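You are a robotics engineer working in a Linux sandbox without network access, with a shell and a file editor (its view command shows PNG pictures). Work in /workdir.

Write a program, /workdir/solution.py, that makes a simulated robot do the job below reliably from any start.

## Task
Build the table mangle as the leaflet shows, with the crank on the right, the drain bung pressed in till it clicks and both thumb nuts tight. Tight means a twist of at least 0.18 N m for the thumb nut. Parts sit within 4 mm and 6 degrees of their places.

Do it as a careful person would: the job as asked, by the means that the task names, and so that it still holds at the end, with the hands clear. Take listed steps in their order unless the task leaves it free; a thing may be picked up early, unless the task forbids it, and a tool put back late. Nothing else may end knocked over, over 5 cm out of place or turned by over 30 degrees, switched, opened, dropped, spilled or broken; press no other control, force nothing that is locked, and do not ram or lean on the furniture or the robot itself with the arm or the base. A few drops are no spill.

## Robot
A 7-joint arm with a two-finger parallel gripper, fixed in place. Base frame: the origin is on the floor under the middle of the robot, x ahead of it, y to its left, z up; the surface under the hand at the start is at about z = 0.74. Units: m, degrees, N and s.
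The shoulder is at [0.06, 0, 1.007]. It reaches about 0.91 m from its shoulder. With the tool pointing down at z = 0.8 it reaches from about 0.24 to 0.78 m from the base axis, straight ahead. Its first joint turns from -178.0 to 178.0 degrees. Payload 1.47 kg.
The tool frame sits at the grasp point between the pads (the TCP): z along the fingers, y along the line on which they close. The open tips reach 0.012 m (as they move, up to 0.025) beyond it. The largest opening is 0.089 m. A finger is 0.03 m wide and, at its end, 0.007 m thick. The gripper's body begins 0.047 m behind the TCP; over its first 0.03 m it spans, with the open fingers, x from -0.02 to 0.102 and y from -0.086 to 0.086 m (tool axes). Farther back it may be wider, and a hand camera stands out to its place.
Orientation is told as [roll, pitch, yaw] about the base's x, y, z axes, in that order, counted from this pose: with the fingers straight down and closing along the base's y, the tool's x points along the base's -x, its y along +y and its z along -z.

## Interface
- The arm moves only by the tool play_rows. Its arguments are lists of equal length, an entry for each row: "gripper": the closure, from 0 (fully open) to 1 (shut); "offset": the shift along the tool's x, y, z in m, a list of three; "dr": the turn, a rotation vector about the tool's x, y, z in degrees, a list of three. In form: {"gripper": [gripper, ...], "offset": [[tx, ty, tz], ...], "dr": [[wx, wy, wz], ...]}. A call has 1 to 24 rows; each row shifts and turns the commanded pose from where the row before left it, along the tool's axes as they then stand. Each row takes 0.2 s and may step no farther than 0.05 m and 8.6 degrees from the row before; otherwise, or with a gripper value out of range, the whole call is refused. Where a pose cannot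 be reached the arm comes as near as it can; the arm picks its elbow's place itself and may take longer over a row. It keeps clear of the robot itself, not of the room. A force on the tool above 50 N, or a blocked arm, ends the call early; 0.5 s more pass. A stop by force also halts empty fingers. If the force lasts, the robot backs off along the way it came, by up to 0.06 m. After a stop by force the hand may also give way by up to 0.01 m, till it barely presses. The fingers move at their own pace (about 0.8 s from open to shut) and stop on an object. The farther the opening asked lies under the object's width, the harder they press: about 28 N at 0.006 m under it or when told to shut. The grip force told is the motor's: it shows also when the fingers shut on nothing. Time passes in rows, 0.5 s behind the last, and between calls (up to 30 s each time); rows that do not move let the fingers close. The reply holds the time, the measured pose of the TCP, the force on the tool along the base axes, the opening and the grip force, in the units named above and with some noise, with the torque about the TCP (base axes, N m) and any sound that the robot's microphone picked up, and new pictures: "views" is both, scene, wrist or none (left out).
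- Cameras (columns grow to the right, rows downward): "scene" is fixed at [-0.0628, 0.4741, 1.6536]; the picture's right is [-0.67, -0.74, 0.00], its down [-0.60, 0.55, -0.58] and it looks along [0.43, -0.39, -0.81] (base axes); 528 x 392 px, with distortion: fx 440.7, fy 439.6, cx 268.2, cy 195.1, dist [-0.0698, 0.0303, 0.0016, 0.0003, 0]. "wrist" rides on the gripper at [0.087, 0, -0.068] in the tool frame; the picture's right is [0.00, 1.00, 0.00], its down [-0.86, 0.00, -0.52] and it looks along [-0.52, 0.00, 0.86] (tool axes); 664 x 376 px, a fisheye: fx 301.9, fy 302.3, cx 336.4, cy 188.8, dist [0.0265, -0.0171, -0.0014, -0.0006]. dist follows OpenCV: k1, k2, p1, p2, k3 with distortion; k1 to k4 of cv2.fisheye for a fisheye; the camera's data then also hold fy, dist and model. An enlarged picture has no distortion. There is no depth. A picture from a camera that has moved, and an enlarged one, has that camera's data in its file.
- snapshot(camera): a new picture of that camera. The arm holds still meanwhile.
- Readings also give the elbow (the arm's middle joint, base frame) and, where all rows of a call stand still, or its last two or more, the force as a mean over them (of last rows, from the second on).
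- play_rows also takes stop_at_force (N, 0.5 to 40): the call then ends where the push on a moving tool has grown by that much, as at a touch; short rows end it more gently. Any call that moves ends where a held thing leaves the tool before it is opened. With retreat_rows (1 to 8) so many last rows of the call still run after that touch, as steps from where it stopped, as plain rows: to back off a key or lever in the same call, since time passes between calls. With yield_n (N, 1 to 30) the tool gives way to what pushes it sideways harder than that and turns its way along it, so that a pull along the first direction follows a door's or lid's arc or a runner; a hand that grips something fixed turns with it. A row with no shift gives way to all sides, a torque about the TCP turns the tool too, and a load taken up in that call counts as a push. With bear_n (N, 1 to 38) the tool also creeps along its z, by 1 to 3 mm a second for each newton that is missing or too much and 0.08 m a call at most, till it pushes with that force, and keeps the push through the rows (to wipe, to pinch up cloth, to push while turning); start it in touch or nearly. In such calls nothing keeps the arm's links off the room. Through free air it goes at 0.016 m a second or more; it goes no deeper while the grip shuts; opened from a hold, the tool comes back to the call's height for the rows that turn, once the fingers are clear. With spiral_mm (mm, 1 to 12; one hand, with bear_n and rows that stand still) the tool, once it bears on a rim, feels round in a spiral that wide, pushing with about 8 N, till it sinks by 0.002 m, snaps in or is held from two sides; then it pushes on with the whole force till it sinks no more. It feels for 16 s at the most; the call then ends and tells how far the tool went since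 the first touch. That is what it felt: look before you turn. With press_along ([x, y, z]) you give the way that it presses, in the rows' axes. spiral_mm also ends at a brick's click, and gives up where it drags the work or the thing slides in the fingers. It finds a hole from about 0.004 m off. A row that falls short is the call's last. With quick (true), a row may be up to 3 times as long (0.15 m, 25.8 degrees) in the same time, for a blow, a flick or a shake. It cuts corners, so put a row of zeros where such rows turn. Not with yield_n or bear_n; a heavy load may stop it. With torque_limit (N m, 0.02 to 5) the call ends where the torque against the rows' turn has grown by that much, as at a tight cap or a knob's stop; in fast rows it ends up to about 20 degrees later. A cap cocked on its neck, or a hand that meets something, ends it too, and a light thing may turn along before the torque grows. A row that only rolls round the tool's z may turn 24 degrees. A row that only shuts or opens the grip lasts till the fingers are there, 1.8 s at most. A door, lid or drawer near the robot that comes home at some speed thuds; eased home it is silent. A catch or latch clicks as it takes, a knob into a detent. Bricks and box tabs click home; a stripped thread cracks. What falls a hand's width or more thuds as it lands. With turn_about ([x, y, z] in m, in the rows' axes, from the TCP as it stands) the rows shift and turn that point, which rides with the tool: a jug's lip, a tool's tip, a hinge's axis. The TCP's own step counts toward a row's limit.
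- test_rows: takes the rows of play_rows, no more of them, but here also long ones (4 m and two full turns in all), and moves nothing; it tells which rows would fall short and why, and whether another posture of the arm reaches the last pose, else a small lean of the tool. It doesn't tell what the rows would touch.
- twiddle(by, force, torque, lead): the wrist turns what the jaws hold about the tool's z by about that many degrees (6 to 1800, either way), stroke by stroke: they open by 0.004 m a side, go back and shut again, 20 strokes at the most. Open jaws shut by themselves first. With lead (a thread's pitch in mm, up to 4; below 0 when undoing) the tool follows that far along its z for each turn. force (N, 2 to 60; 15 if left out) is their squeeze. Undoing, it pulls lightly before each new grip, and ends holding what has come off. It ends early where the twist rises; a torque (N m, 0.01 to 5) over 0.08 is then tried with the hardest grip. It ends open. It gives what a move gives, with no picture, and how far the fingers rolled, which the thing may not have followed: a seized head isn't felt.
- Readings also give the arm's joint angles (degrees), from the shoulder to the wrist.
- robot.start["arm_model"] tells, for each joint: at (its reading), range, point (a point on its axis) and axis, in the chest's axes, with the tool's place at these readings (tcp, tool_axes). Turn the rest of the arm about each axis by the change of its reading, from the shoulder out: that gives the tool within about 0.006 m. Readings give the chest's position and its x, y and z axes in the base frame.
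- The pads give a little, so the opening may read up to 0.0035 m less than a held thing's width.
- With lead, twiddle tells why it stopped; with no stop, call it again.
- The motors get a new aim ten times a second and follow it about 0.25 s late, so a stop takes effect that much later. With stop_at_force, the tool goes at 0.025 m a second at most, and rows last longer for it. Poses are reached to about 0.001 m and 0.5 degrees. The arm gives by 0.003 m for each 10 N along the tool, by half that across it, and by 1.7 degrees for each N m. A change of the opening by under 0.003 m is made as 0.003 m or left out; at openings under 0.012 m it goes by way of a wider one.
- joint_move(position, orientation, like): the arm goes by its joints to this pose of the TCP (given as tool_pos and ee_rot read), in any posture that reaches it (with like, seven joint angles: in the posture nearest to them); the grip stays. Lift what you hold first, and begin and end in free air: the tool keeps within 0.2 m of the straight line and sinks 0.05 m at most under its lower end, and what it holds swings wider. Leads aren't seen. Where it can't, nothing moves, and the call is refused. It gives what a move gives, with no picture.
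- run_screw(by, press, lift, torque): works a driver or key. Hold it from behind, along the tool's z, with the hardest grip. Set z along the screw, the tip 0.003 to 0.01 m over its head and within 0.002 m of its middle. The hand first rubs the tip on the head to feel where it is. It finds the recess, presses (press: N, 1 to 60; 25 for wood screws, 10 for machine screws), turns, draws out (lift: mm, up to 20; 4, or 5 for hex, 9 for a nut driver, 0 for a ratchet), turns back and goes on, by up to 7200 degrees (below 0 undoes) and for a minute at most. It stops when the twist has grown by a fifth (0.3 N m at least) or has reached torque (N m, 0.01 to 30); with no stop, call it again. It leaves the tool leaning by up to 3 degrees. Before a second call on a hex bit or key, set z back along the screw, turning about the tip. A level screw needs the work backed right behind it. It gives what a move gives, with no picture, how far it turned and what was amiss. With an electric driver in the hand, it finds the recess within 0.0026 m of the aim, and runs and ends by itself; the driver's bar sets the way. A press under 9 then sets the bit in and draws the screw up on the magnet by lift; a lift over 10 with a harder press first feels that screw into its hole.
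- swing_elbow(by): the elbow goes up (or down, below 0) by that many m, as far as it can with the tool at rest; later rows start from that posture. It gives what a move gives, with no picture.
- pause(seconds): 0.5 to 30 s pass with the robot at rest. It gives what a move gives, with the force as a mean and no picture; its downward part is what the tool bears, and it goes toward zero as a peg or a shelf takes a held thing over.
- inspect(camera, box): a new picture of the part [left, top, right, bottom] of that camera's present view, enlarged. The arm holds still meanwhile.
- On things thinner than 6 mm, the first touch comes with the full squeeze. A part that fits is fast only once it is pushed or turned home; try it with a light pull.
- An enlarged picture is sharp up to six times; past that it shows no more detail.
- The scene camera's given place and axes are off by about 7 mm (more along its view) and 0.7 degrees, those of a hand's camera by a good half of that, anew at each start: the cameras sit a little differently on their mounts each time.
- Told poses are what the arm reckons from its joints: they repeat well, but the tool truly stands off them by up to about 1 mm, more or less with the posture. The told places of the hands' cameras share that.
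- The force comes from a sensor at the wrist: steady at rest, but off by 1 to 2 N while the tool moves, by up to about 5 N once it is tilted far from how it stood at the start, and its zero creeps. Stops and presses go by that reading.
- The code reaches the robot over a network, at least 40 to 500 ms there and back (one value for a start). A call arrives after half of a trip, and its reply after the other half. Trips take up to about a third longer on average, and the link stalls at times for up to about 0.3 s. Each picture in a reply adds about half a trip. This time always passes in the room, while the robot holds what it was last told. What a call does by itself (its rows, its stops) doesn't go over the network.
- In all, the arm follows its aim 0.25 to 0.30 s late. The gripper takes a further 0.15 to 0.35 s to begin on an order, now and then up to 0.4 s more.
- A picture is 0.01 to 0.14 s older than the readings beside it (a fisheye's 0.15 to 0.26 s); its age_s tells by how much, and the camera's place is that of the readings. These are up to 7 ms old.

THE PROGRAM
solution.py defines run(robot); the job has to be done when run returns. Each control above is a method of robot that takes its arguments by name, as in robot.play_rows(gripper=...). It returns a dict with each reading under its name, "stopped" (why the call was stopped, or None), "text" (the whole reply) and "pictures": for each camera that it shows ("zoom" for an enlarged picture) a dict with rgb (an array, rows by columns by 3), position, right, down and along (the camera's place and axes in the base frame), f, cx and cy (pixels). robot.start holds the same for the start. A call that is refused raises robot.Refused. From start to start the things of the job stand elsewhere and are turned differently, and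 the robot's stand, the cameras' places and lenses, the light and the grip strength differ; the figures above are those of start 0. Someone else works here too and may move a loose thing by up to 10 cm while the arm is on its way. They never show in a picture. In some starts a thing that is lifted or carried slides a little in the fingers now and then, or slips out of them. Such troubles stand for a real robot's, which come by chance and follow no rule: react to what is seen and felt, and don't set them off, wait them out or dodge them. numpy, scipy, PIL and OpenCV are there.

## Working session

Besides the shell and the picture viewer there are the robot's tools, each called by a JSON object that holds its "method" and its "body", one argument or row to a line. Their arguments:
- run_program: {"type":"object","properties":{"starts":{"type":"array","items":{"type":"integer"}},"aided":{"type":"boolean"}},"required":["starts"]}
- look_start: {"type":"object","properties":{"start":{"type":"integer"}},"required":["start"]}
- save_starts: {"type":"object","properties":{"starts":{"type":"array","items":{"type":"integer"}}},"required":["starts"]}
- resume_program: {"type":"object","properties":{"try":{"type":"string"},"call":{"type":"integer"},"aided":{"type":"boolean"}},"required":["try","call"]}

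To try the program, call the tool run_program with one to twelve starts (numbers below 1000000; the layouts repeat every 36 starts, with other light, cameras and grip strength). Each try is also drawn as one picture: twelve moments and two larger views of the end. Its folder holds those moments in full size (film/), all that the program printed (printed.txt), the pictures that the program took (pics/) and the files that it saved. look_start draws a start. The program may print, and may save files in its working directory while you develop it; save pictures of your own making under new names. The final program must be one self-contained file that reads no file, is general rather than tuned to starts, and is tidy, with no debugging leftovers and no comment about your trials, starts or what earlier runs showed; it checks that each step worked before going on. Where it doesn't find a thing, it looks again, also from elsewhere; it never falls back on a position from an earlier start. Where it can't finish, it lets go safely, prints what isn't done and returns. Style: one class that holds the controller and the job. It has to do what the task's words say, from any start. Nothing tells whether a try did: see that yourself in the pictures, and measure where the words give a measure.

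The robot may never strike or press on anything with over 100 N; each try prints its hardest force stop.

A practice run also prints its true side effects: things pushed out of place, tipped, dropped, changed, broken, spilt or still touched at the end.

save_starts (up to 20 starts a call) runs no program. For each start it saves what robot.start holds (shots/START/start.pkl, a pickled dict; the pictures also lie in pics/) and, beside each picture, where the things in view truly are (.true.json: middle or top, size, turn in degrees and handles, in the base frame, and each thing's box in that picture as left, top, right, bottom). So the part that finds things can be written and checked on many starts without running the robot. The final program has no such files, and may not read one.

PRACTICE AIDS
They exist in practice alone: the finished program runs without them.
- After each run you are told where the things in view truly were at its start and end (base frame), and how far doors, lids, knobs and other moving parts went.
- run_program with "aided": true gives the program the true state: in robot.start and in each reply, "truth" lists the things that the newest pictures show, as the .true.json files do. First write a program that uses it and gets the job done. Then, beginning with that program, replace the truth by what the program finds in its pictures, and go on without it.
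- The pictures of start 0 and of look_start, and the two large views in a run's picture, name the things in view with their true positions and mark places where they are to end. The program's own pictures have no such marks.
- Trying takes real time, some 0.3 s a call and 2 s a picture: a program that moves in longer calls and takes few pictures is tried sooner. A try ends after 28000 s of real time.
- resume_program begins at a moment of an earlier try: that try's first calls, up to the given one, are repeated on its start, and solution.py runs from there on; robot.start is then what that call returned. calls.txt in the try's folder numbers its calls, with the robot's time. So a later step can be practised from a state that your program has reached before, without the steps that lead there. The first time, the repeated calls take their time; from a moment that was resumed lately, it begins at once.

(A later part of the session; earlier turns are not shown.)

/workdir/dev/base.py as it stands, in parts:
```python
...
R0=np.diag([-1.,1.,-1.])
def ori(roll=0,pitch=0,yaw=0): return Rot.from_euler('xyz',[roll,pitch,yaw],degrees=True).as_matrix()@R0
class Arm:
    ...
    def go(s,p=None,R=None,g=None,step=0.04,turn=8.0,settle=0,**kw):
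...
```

View /tmp/leaf.png

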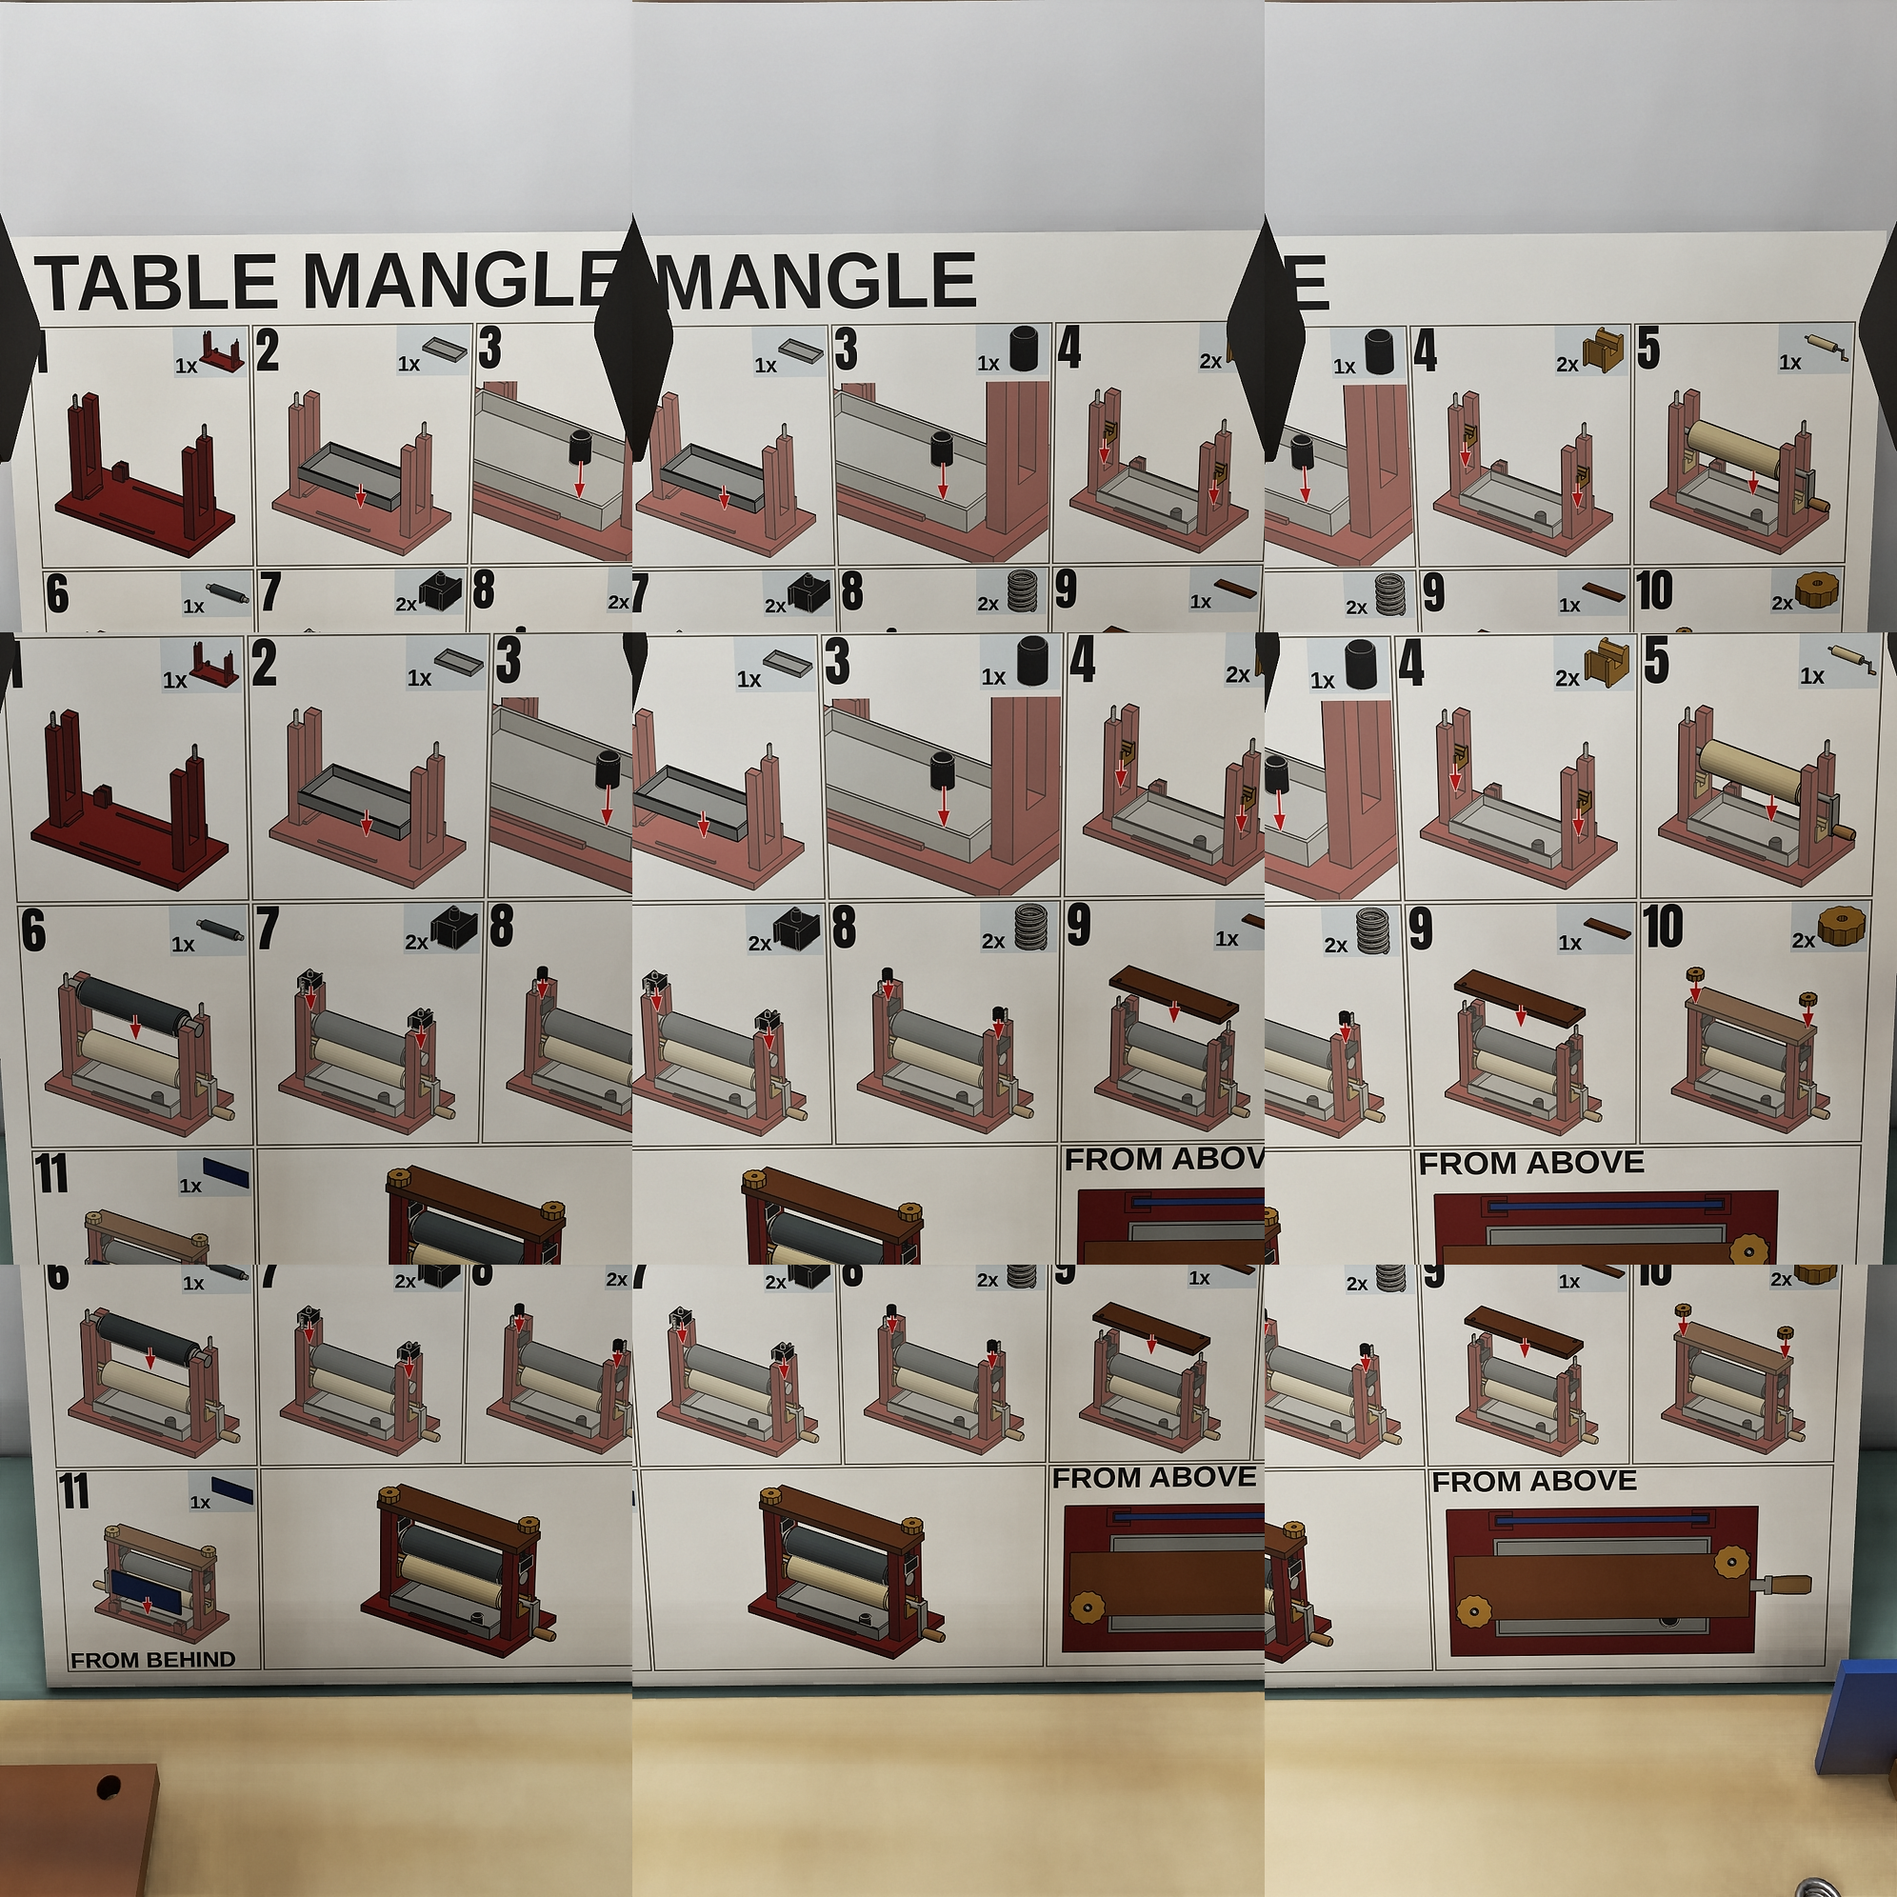

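```bash
cd /workdir; cat >> dev/base.py <<'E'
CAM=np.array([0.087,0,-0.068])
def proj(c,P):
    P=np.atleast_2d(P)-np.array(c['position']); X=P@np.array(c['right']);Y=P@np.array(c['down']);Z=P@np.array(c['along'])
    if c.get('model')=='fisheye':
        r=np.hypot(X,Y)+1e-12; t=np.arctan2(r,Z); k=c['dist']; td=t*(1+k[0]*t**2+k[1]*t**4+k[2]*t**6+k[3]*t**8)
        return np.stack([c['cx']+c['f']*td*X/r,c['cy']+c['fy']*td*Y/r],1)
    x=X/Z;y=Y/Z
    if c.get('model')=='radial':
        k1,k2,p1,p2,k3=c['dist'];r2=x*x+y*y;m=1+k1*r2+k2*r2**2+k3*r2**3
        x,y=x*m+2*p1*x*y+p2*(r2+2*x*x),y*m+p1*(r2+2*y*y)+2*p2*x*y
    return np.stack([c['cx']+c['f']*x,c['cy']+c.get('fy',c['f'])*y],1)
def zoom_at(robot,c,P,half):
    u,v=proj(c,P)[0]
    return robot.inspect(camera='wrist',box=[int(u-half),int(v-half),int(u+half),int(v+half)])
E
cat dev/base.py > solution.py; cat >> solution.py <<'E'
def aim(a,P,R,d):
    along=R@np.array([-0.518,0,0.855]); 
    return a.go(np.array(P)-along*d-R@CAM,R,settle=2,views='wrist')
def run(robot):
    a=Arm(robot)
    print(json.dumps(robot.start['truth'])[:1500])
    r=a.go([0.52,0.03,1.02],ori(0,-30,0),settle=2,views='wrist')
    # panels
    for y,pts in ((0.03,[(0.68,0.03,0.935),(0.68,0.11,0.935),(0.65,0.10,0.86),(0.65,0.03,0.86),(0.63,0.05,0.785)]),(-0.07,[(0.68,-0.05,0.935),(0.68,-0.13,0.935),(0.63,-0.1,0.785)])):
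        r=a.go([0.56,y,0.99],ori(0,-30,0),settle=2,views='wrist'); c=r['pictures']['wrist']
        for P in pts:
            z=zoom_at(robot,c,P,75 if P[2]>0.8 else 90); print(z['text'])
    a.go([0.45,0.03,1.08],ori(0,0,0))
    for P,h in (((0.414,0.03,0.80),150),((0.33,0.32,0.76),150),((0.48,0.30,0.76),150),((0.32,-0.22,0.77),170),((0.43,-0.2,0.76),100),((0.52,-0.26,0.76),120),((0.3,0.092,0.757),40)):
        for pit in (31,0):
            r=aim(a,P,ori(0,pit,0),0.32 if P[1]==0.03 else 0.28); print(r['tool_pos'],r['ee_rot'])
            z=zoom_at(robot,r['pictures']['wrist'],P,h)
E
```

```text
(no output)
```

{"method": "run_program", "body": {
  "starts": [0],
  "aided": true
}}

```text
start 0: the program crashed; ended at 4 s after 7 calls; force stops 0; side effects: none; picture: runs/005_start0/film.png
truly, at the start (base frame, m): drip pan middle [0.33, 0.32, 0.759], turned -90.0 degrees; crank roller middle [0.319, -0.222, 0.771], turned 0.0 degrees; plain roller middle [0.45, 0.3, 0.776], turned -7.0 degrees; bronze bearing middle [0.425, -0.15, 0.762], turned -90.0 degrees; pressure block middle [0.522, -0.268, 0.765], turned 176.0 degrees; pressure spring middle [0.516, -0.139, 0.76], turned 144.0 degrees; bronze bearing middle [0.435, -0.227, 0.762], turned 41.0 degrees; pressure block middle [0.397, -0.294, 0.765], turned 174.0 degrees; pressure spring middle [0.385, -0.229, 0.76], turned 107.0 degrees; top bar middle [0.53, 0.305, 0.763], turned -90.0 degrees; splash guard middle [0.565, -0.24, 0.779], turned -90.0 degrees; thumb nut middle [0.514, -0.201, 0.757], turned 12.0 degrees; thumb nut middle [0.495, -0.33, 0.757], turned -90.0 degrees; drain bung middle [0.3, 0.092, 0.757], turned 50.0 degrees; mangle leaflet middle [0.675, 0.03,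 0.883], turned -90.0 degrees; mangle frame middle [0.414, 0.03, 0.846], turned -90.0 degrees
truly, at the end (base frame, m): drip pan middle [0.33, 0.32, 0.759], turned -90.0 degrees; crank roller middle [0.319, -0.222, 0.771], turned 0.0 degrees; plain roller middle [0.45, 0.3, 0.776], turned -7.0 degrees; bronze bearing middle [0.425, -0.15, 0.762], turned -90.0 degrees; pressure block middle [0.522, -0.268, 0.765], turned 176.0 degrees; pressure spring middle [0.516, -0.139, 0.76], turned 144.0 degrees; bronze bearing middle [0.435, -0.227, 0.762], turned 41.0 degrees; pressure block middle [0.397, -0.294, 0.765], turned 174.0 degrees; pressure spring middle [0.385, -0.229, 0.76], turned 107.0 degrees; top bar middle [0.53, 0.305, 0.763], turned -90.0 degrees; splash guard middle [0.565, -0.24, 0.779], turned -90.0 degrees; thumb nut middle [0.514, -0.201, 0.757], turned 12.0 degrees; thumb nut middle [0.495, -0.33, 0.757], turned -90.0 degrees; drain bung middle [0.3, 0.092, 0.757], turned 50.0 degrees; mangle leaflet middle [0.675, 0.03, 0.883], turned -90.0 degrees; mangle frame middle [0.414, 0.03, 0.846], turned -90.0 degrees
 "drip pan", "centre": [0.33, 0.32, 0.759], "size": [0.176, 0.086, 0.02], "yaw": -90.0, "tilt": 0, "foot_top_z": [0.749, 0.769]}, {"name": "crank roller", "centre": [0.319, -0.222, 0.771], "size": [0.074, 0.044, 0.287], "yaw": 0.0, "tilt": 90, "foot_top_z": [0.737, 0.804]}, {"name": "plain roller", "centre": [0.45, 0.3, 0.776], "size": [0.044, 0.044, 0.228], "yaw": -7.0, "tilt": 90, "foot_top_z": [0.754, 0.798]}, {"name": "bronze bearing", "centre": [0.425, -0.15, 0.762], "size": [0.025, 0.031, 0.026], "yaw": -90.0, "tilt": 0, "foot_top_z": [0.749, 0.775]}, {"name": "pressure block", "centre": [0.522, -0.268, 0.765], "size": [0.025, 0.031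, 0.033], "yaw": 176.0, "tilt": 0, "foot_top_z": [0.749, 0.782]}, {"name": "pressure spring", "centre": [0.516, -0.139, 0.76], "size": [0.016, 0.016, 0.022], "yaw": 144.0, "tilt": 0, "foot_top_z": [0.749, 0.771]}, {"name": "bronze bearing", "centre": [0.435, -0.227, 0.762], "size": [0.025, 0.031, 0.026], "yaw": 41.0, "tilt": 0, "foot_top_z": [0.749, 0.775]}, {"name": "pressure block", "centre": [0.397, -0.294, 0.765], "size": [0.025, 0.031, 0.033], "yaw": 174.0, "tilt": 0, "foot_top_z": [0.749, 0.782]}, {"name": "pressure spring", "centre": [0.385, -0.229, 0.76], "size": [0.016, 0.016, 0.022], "yaw": 107.0, "tilt": 0, "foot_top_z": [0.749, 0.771]}, {"name": "top bar", "centre": [0.53, 0.305, 0.763], "size": [0.24, 0.056, 0.012], "yaw": -90.0, "tilt": 0, "foot_top_z": [0.757, 0.769]}, {"name": "splash guard", "centre": [0.565, -0.24, 
4.06 times; it has an f, cx and cy of its own
3.59 times; it has an f, cx and cy of its own
3.80 times; it has an f, cx and cy of its own
4.14 times; it has an f, cx and cy of its own
Traceback (most recent call last):
  File "solution.py", line 52, in run
    z=zoom_at(robot,c,P,75 if P[2]>0.8 else 90); print(z['text'])
  File "solution.py", line 40, in zoom_at
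    return robot.inspect(camera='wrist',box=[int(u-half),int(v-half),int(u+half),int(v+half)])
           ~~~~~~~~~~~~~^^^^^^^^^^^^^^^^^^^^^^^^^^^^^^^^^^^^^^^^^^^^^^^^^^^^^^^^^^^^^^^^^^^^^^
Refused: -19 is not a number from 0 to 376
```

```bash
cd /workdir; python3 - <<'E'
s=open('dev/base.py').read()
s=s.replace("""    return robot.inspect(camera='wrist',box=[int(u-half),int(v-half),int(u+half),int(v+half)])""","""    return robot.inspect(camera='wrist',box=[max(0,int(u-half)),max(0,int(v-half)),min(664,int(u+half)),min(376,int(v+half))])""")
open('dev/base.py','w').write(s)
t=open('solution.py').read()
t=s+t[t.index('def aim'):].replace("    print(json.dumps(robot.start['truth'])[:1500])\n","")
open('solution.py','w').write(t)
E
```

```text
(no output)
```

{"method": "run_program", "body": {
  "starts": [0],
  "aided": true
}}

```text
start 0: the program ran to its end; ended at 36 s after 40 calls; force stops 5, the hardest at 77 N; side effects: none; picture: runs/006_start0/film.png
truly, at the start (base frame, m): drip pan middle [0.33, 0.32, 0.759], turned -90.0 degrees; crank roller middle [0.319, -0.222, 0.771], turned 0.0 degrees; plain roller middle [0.45, 0.3, 0.776], turned -7.0 degrees; bronze bearing middle [0.425, -0.15, 0.762], turned -90.0 degrees; pressure block middle [0.522, -0.268, 0.765], turned 176.0 degrees; pressure spring middle [0.516, -0.139, 0.76], turned 144.0 degrees; bronze bearing middle [0.435, -0.227, 0.762], turned 41.0 degrees; pressure block middle [0.397, -0.294, 0.765], turned 174.0 degrees; pressure spring middle [0.385, -0.229, 0.76], turned 107.0 degrees; top bar middle [0.53, 0.305, 0.763], turned -90.0 degrees; splash guard middle [0.565, -0.24, 0.779], turned -90.0 degrees; thumb nut middle [0.514, -0.201, 0.757],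 turned 12.0 degrees; thumb nut middle [0.495, -0.33, 0.757], turned -90.0 degrees; drain bung middle [0.3, 0.092, 0.757], turned 50.0 degrees; mangle leaflet middle [0.675, 0.03, 0.883], turned -90.0 degrees; mangle frame middle [0.414, 0.03, 0.846], turned -90.0 degrees
truly, at the end (base frame, m): drip pan middle [0.33, 0.32, 0.759], turned -90.0 degrees; crank roller middle [0.319, -0.222, 0.77], turned 0.0 degrees; plain roller middle [0.45, 0.3, 0.776], turned 0.0 degrees; bronze bearing middle [0.425, -0.15, 0.762], turned -90.0 degrees; pressure block middle [0.522, -0.268, 0.765], turned 176.0 degrees; pressure spring middle [0.516, -0.139, 0.76], turned 144.0 degrees; bronze bearing middle [0.435, -0.227, 0.762], turned 41.0 degrees; pressure block middle [0.397, -0.294, 0.765], turned 174.0 degrees; pressure spring middle [0.385, -0.229, 0.76], turned 107.0 degrees; top bar middle [0.53, 0.305, 0.763], turned -90.0 degrees; splash guard middle [0.565, -0.24, 0.779], turned -90.0 degrees; thumb nut middle [0.514, -0.201, 0.757], turned 12.0 degrees; thumb nut middle [0.495, -0.33, 0.757], turned -90.0 degrees; drain bung middle [0.301, 0.093, 0.758], turned 38.0 degrees; mangle frame middle [0.407, 0.038, 0.854], turned -90.0 degrees; mangle board middle [0.43, 0.03, 0.751], turned -90.0 degrees
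4.06 times; it has an f, cx and cy of its own
3.59 times; it has an f, cx and cy of its own
3.80 times; it has an f, cx and cy of its own
4.14 times; it has an f, cx and cy of its own
3.10 times; it has an f, cx and cy of its own
4.03 times; it has an f, cx and cy of its own
3.78 times; it has an f, cx and cy of its own
3.07 times; it has an f, cx and cy of its own
[0.453, 0.0304, 1.0169] [0.1, 31.0, -0.1]
[0.3352, 0.0304, 1.0052] [-0.2, -0.3, -0.2]
[0.3686, 0.3208, 0.9362] [0.0, 31.0, 0.0]
[0.2722, 0.321, 0.931] [-0.1, 0.1, -0.1]
[0.5183, 0.3009, 0.9357] [0.0, 31.1, 0.0]
[0.4221, 0.3005, 0.9306] [0.0, 0.0, 0.1]
STOP stopped in row 9: the force on the tool passed its limit at 63 N (the readings are from after the stop); the commanded pose is now the measured one
[0.396, 0.0828, 0.9508] [2.4, 12.9, 1.5]
STOP stopped in row 3: the force on the tool passed its limit at 69 N (the readings are from after the stop); the commanded pose is now the measured one
[0.3874, 0.067, 0.9689] [6.1, 9.0, 2.0]
STOP stopped in row 3: the force on the tool passed its limit at 63 N (the readings are from after the stop); the commanded pose is now the measured one
[0.3977, 0.0475, 0.98] [7.5, 11.3, 3.5]
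STOP stopped in row 3: the force on the tool passed its limit at 62 N (the readings are from after the stop); the commanded pose is now the measured one
[0.3989, 0.0317, 0.9928] [9.1, 8.4, 3.6]
[0.548, -0.243, 0.9429] [0.3, 29.3, 0.2]
[0.4516, -0.2433, 0.9353] [0.1, -1.5, 0.2]
STOP stopped in row 8: the force on the tool passed its limit at 77 N (the readings are from after the stop); the commanded pose is now the measured one
[0.3749, -0.0247, 0.9433] [-2.7, 17.9, -2.8]
[0.2423, 0.0906, 0.9304] [0.7, 0.2, -0.1]
```

```bash
cd /workdir/runs/006_start0/pics; ls *.png | tr '\n' ' '; python3 -c "
import cv2,numpy as np,glob
fs=sorted(glob.glob('*_zoom.png'))
L=lambda f:cv2.resize(cv2.imread(f)[::-1,::-1],(664,664))
cv2.imwrite('/tmp/a.png',np.vstack([np.hstack([L(f) for f in fs[i*3:i*3+3]]) for i in range(2)]))
cv2.imwrite('/tmp/b.png',np.vstack([np.hstack([L(f) for f in fs[8+i*3:8+i*3+3]]) for i in range(2)]))
"
```

```text
000_scene.png 000_wrist.png 001_wrist.png 002_wrist.png 003_zoom.png 004_zoom.png 005_zoom.png 006_zoom.png 007_zoom.png 008_wrist.png 010_zoom.png 011_zoom.png 012_zoom.png 014_wrist.png 015_zoom.png 016_wrist.png 018_zoom.png 019_wrist.png 020_zoom.png 021_wrist.png 022_zoom.png 023_wrist.png 025_zoom.png 026_wrist.png 027_zoom.png 028_wrist.png 030_zoom.png 031_wrist.png 032_zoom.png 033_wrist.png 034_zoom.png 035_wrist.png 036_zoom.png 037_wrist.png 039_zoom.png 040_wrist.png 041_zoom.png 042_wrist.png 043_zoom.png 044_wrist.png 046_zoom.png 
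```

View /tmp/a.png

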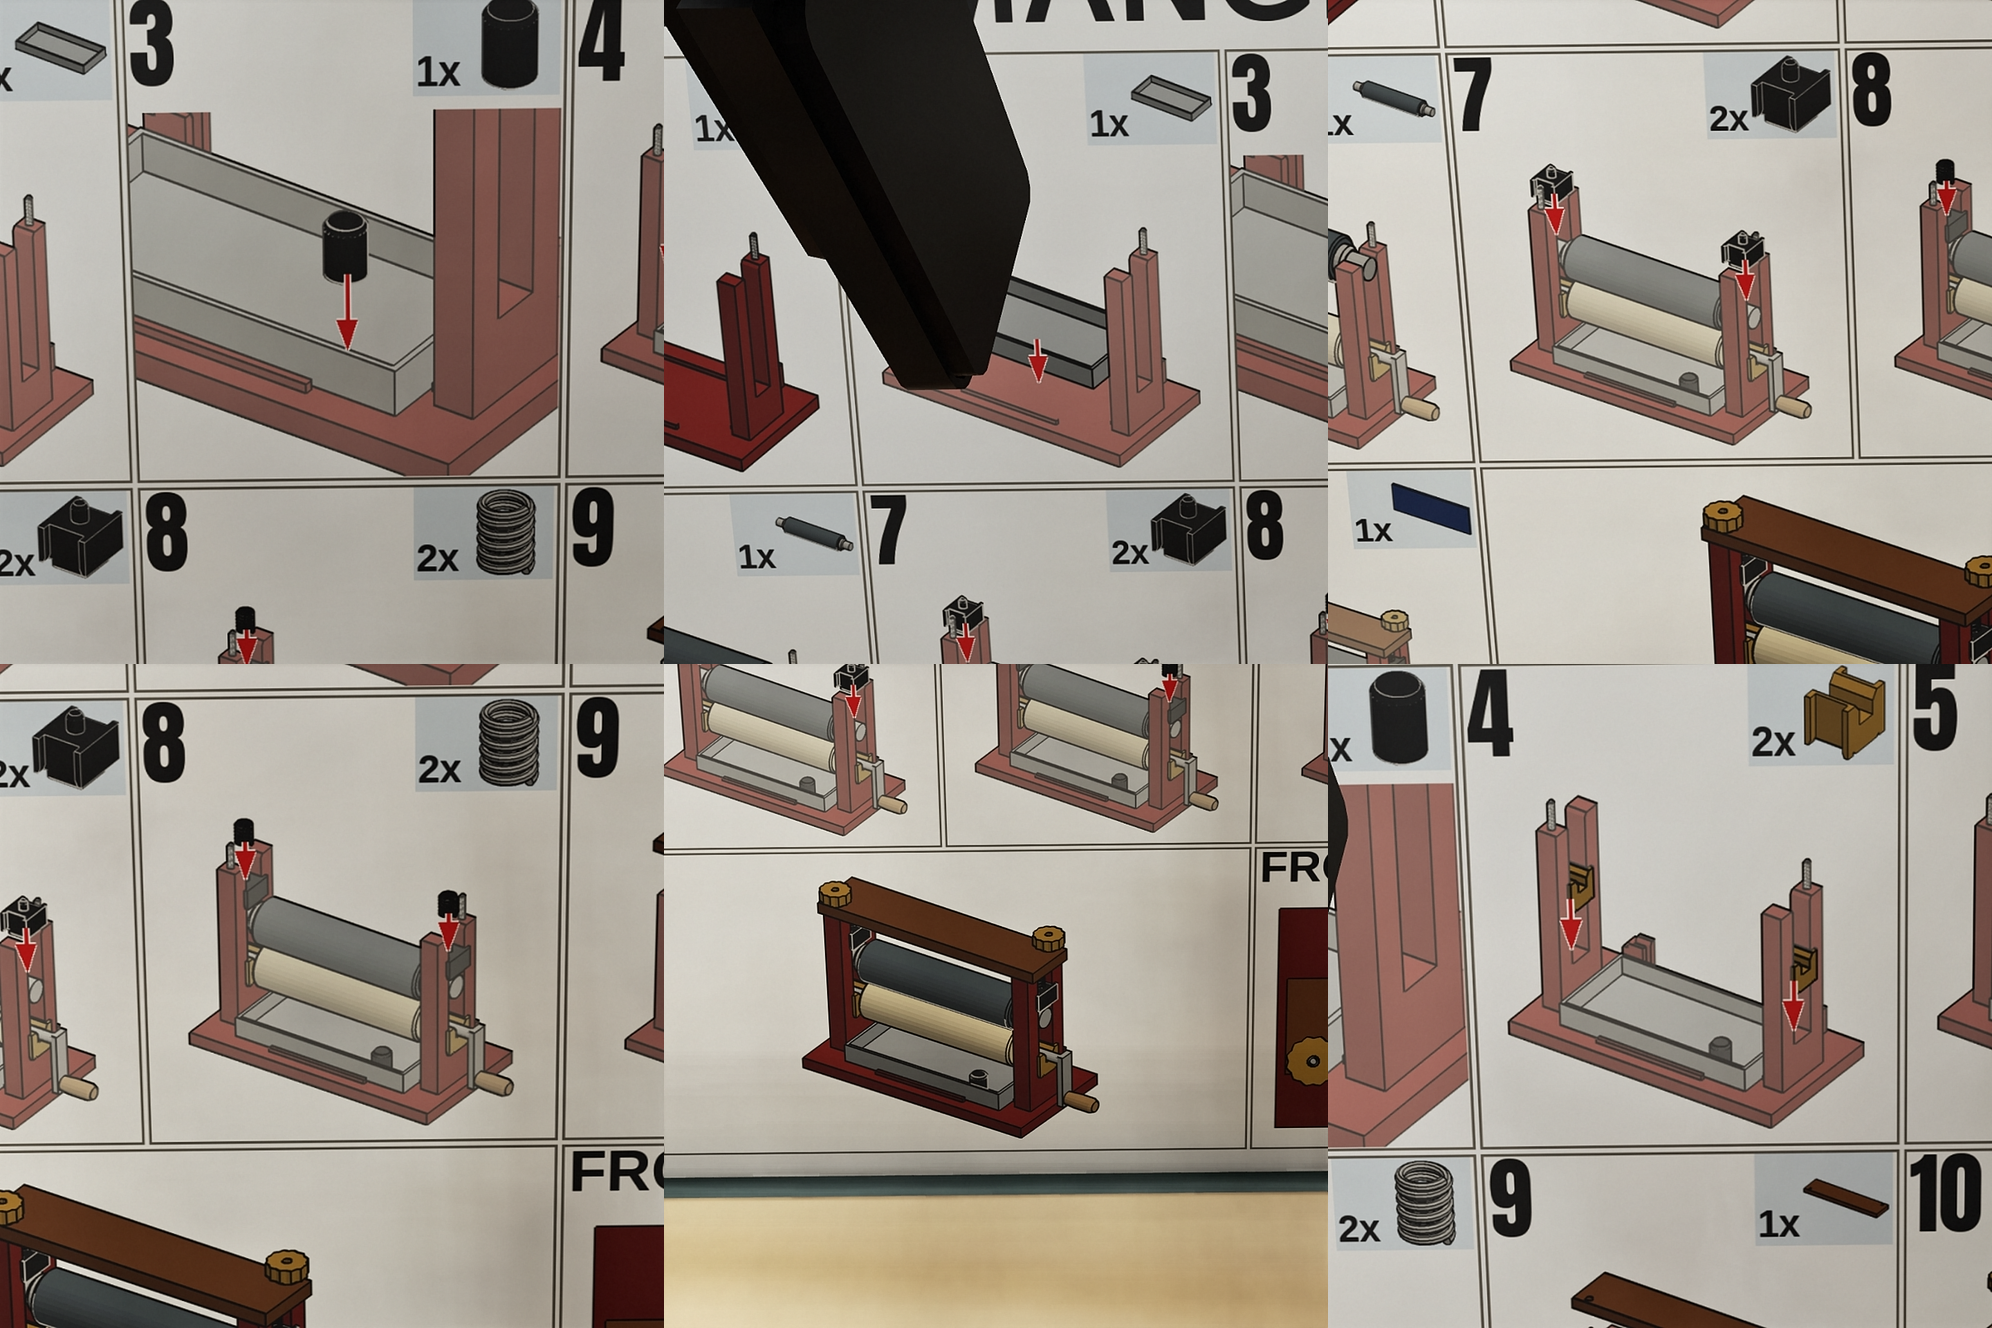

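View /tmp/b.png

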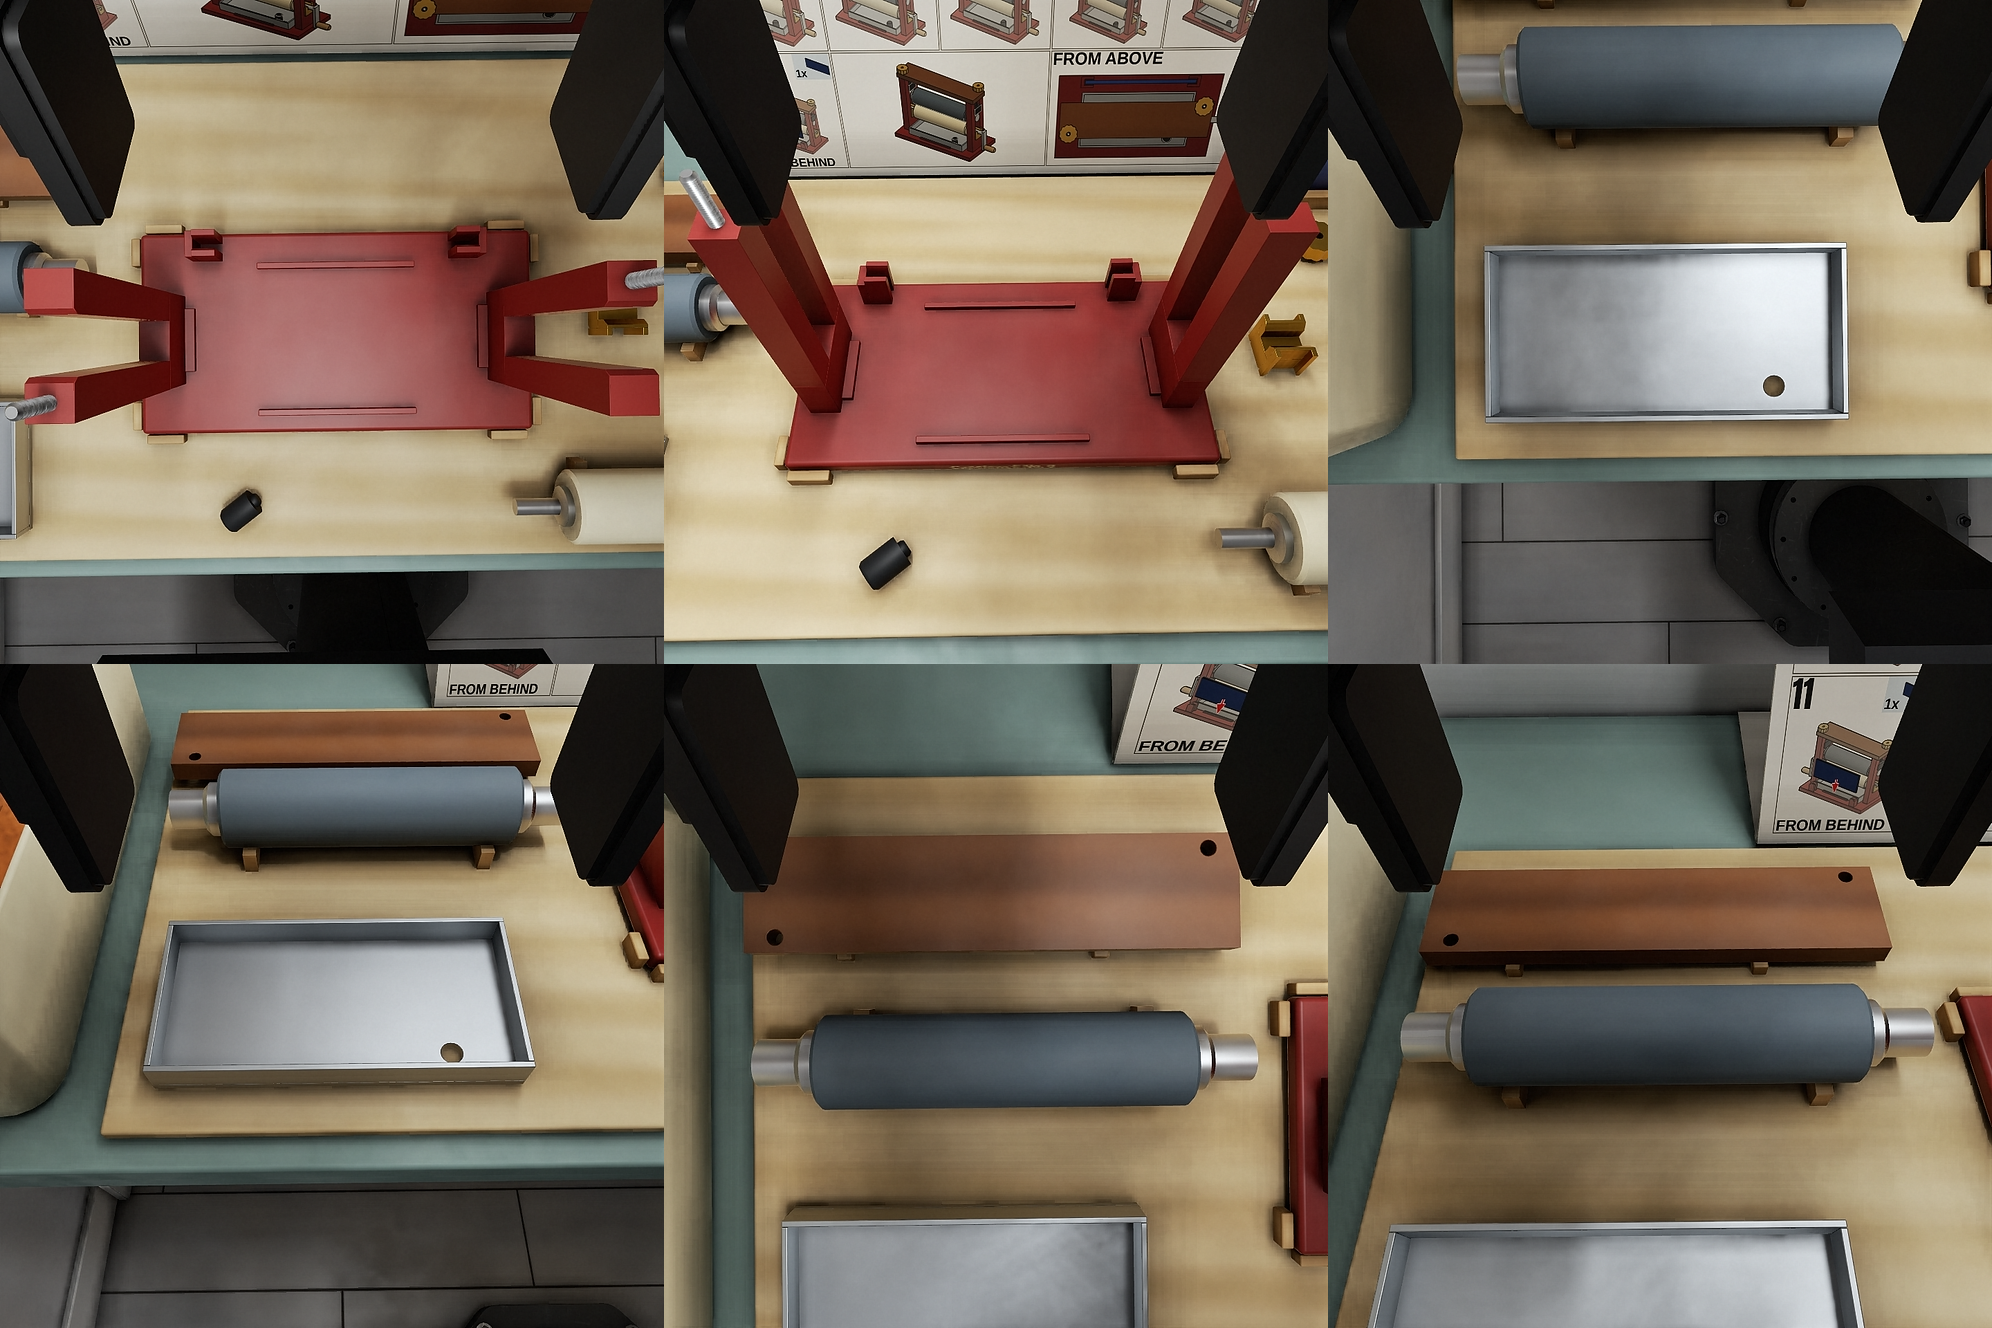

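```bash
cd /workdir; cat >> dev/base.py <<'E'
def yaw_of(R): 
    return Rot.from_matrix(R@R0).as_euler('xyz',degrees=True)[2]
def safe(a,p,R,g=None,**kw):
    p=np.array(p,float); top=1.03
    if np.linalg.norm(p[:2]-a.p[:2])>0.01 or np.linalg.norm(R-a.R)>0.05:
        if a.p[2]<top: a.go([a.p[0],a.p[1],top])
        y0,y1=yaw_of(a.R),yaw_of(R)
        if abs(y1-y0)>150: a.go(R=ori(0,0,(y0+y1)/2))
        a.go([p[0],p[1],max(top,p[2])],R,g)
    return a.go(p,R,g,**kw)
def aim(a,P,R,d):
    along=R@np.array([-0.518,0,0.855]); 
    return safe(a,np.array(P)-along*d-R@CAM,R,settle=3,views='wrist')
E
cat dev/base.py > solution.py; cat >> solution.py <<'E'
def run(robot):
    a=Arm(robot)
    log=[]
    def shot(name,P,R,d,h):
        r=aim(a,P,R,d); print(name,r['tool_pos'],r['ee_rot'],r['joint angles'],r['elbow'])
        z=zoom_at(robot,r['pictures']['wrist'],P,h)
        c=z['pictures']['zoom']; n=len(log)
        cv2.imwrite(f'v{n:02d}.png',c['rgb'][...,::-1])
        log.append(dict(name=name,tool_pos=z.get('tool_pos',r['tool_pos']),ee_rot=z.get('ee_rot',r['ee_rot']),cam={k:(v.tolist() if hasattr(v,'tolist') else v) for k,v in c.items() if k!='rgb'}))
        json.dump(log,open('views.json','w'))
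    for yaw,pit in ((0,31),(0,0),(-60,0),(-100,10),(60,0),(-150,0)):
        shot('frame',(0.414,0.03,0.82),ori(0,pit,yaw),0.36,130)
    for y in (0.135,-0.075):
        for yaw,pit in ((0,20),(-90,0),(60,0)):
            shot('post',(0.414,y,0.92),ori(0,pit,yaw),0.2,70)
    for P in ((0.425,-0.15,0.762),(0.435,-0.227,0.762),(0.397,-0.294,0.765),(0.495,-0.33,0.757),(0.385,-0.229,0.76),(0.3,0.092,0.757)):
        for yaw,pit in ((0,31),(0,-15)):
            shot('small',P,ori(0,pit,yaw),0.3 if P[1]>-0.2 else 0.22,30)
    for P in ((0.319,-0.222,0.771),(0.565,-0.24,0.779)):
        for yaw,pit in ((0,20),(0,-15),(-90,0)):
            shot('long',P,ori(0,pit,yaw),0.32,140)
E
```

```text
(no output)
```

{"method": "run_program", "body": {
  "starts": [0]
}}

```text
start 0: the program ran to its end; ended at 161 s after 115 calls; force stops 0; side effects: none; picture: runs/007_start0/film.png
truly, at the start (base frame, m): drip pan middle [0.33, 0.32, 0.759], turned -90.0 degrees; crank roller middle [0.319, -0.222, 0.771], turned 0.0 degrees; plain roller middle [0.45, 0.3, 0.776], turned -7.0 degrees; bronze bearing middle [0.425, -0.15, 0.762], turned -90.0 degrees; pressure block middle [0.522, -0.268, 0.765], turned 176.0 degrees; pressure spring middle [0.516, -0.139, 0.76], turned 144.0 degrees; bronze bearing middle [0.435, -0.227, 0.762], turned 41.0 degrees; pressure block middle [0.397, -0.294, 0.765], turned 174.0 degrees; pressure spring middle [0.385, -0.229, 0.76], turned 107.0 degrees; top bar middle [0.53, 0.305, 0.763], turned -90.0 degrees; splash guard middle [0.565, -0.24, 0.779], turned -90.0 degrees; thumb nut middle [0.514, -0.201, 0.757], turned 12.0 degrees; thumb nut middle [0.495, -0.33, 0.757], turned -90.0 degrees; drain bung middle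 [0.3, 0.092, 0.757], turned 50.0 degrees; mangle leaflet middle [0.675, 0.03, 0.883], turned -90.0 degrees; mangle frame middle [0.414, 0.03, 0.846], turned -90.0 degrees
truly, at the end (base frame, m): drip pan middle [0.33, 0.32, 0.759], turned -90.0 degrees; crank roller middle [0.319, -0.222, 0.771], turned 0.0 degrees; plain roller middle [0.45, 0.3, 0.776], turned -7.0 degrees; bronze bearing middle [0.425, -0.15, 0.762], turned -90.0 degrees; pressure block middle [0.522, -0.268, 0.765], turned 176.0 degrees; pressure spring middle [0.516, -0.139, 0.76], turned 144.0 degrees; bronze bearing middle [0.435, -0.227, 0.762], turned 41.0 degrees; pressure block middle [0.397, -0.294, 0.765], turned 174.0 degrees; pressure spring middle [0.385, -0.229, 0.76], turned 107.0 degrees; top bar middle [0.53, 0.305, 0.763], turned -90.0 degrees; splash guard middle [0.565, -0.24, 0.779], turned -90.0 degrees; thumb nut middle [0.514, -0.201, 0.757], turned 12.0 degrees; thumb nut middle [0.495, -0.33, 0.757], turned -90.0 degrees; drain bung middle [0.3, 0.092, 0.757], turned 50.0 degrees; mangle leaflet middle [0.675, 0.03, 0.883], turned -90.0 degrees; mangle frame middle [0.414, 0.03, 0.846], turned -90.0 degrees
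 101.4, -51.6] [0.061, -0.2602, 1.152]
post [0.4053, -0.0881, 1.0218] [-0.2, -0.1, 56.7] [125.3, -111.0, -24.6, 119.7, -74.7, 156.1, -175.3] [0.2458, -0.224, 0.9469]
small [0.4601, -0.1516, 0.9578] [-0.3, 30.8, -3.5] [120.6, -97.1, -51.6, 85.9, -75.6, 153.7, -135.6] [0.245, -0.233, 1.0029]
small [0.3066, -0.1425, 0.9253] [0.0, -15.1, -3.1] [53.8, -115.7, -51.5, 158.2, -72.6, 114.9, -149.7] [-0.071, -0.2488, 0.9099]
small [0.4654, -0.2292, 0.8777] [-0.2, 30.8, -3.6] [104.1, -72.5, -89.3, 88.1, -63.2, 120.8, -161.4] [0.179, -0.2578, 1.096]
small [0.3699, -0.2237, 0.8699] [-0.1, -15.2, -3.1] [47.5, -97.8, -72.9, 147.2, -84.5, 91.3, -162.5] [-0.1001, -0.2499, 0.9829]
small [0.4238, -0.2938, 0.8807] [0.1, 30.8, -3.4] [95.2, -71.8, -88.7, 90.0, -66.3, 121.6, -169.4] [0.1381, -0.2721, 1.1002]
small [0.3289, -0.2887, 0.8729] [0.1, -15.1, -3.3] [38.7, -97.3, -73.0, 143.0, -82.0, 90.9, -175.0] [-0.1368, -0.2221, 0.9849]
small [0.501, -0.3248, 0.8757] [0.1, 18.7, -3.4] [106.7, -95.7, -62.9, 79.0, -99.3, 133.9, -173.4] [0.189, -0.268, 1.002]
small [0.4094, -0.3192, 0.8474] [0.1, -27.1, -3.7] [44.9, -97.3, -83.6, 136.6, -92.6, 72.6, -175.2] [-0.11, -0.2429, 0.976]
small [0.3996, -0.2174, 0.8561] [0.0, 18.7, -3.6] [79.3, -70.8, -83.9, 117.8, -63.4, 103.7, -158.3] [0.06, -0.2799, 1.108]
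small [0.2977, -0.2104, 0.881] [0.3, -27.0, -4.0] [19.0, -115.7, -74.6, 164.1, -84.9, 91.9, -175.2] [-0.179, -0.1359, 0.8931]
small [0.3119, 0.1105, 0.9668] [0.2, 18.9, -3.8] [58.2, -29.5, -35.1, 138.3, -6.2, 82.7, -145.4] [0.0301, -0.1069, 1.2829]
small [0.1513, 0.1211, 0.9886] [0.0, -27.2, -4.1] [63.4, -87.9, 20.5, 167.4, -4.9, 90.6, -110.4] [-0.087, -0.2521, 1.0669]
long [0.2429, -0.1998, 1.0838] [0.4, 7.9, -3.7] [66.0, -83.7, -36.9, 119.5, -45.2, 136.4, -149.2] [-0.028, -0.2751, 1.0809]
long [0.1229, -0.1923, 1.0426] [0.2, -27.2, -4.0] [103.7, -115.7, 22.6, 135.6, -25.0, 163.7, -107.1] [0.1079, -0.2818, 0.9241]
long [0.2486, -0.1213, 1.0967] [12.1, 0.3, -93.9] [72.7, -94.5, -21.3, 133.8, -44.1, 128.5, -44.1] [-0.01, -0.2878, 1.0332]
STOP stopped in row 11: the arm was blocked; the commanded pose is now the measured one
long [0.5598, -0.2407, 0.9984] [0.0, 20.2, -0.1] [127.3, -77.6, -62.6, 55.5, -92.7, 139.6, -173.8] [0.2669, -0.195, 1.0939]
long [0.4339, -0.2399, 0.9409] [-0.1, -14.9, 0.1] [72.0, -104.1, -58.2, 129.8, -86.0, 109.2, -161.9] [0.012, -0.29, 0.9629]
long [0.5631, -0.1621, 0.967] [-0.1, -0.1, -90.1] [101.9, -72.9, -73.2, 97.2, -70.4, 103.8, -65.8] [0.1658, -0.2589, 1.108]
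```

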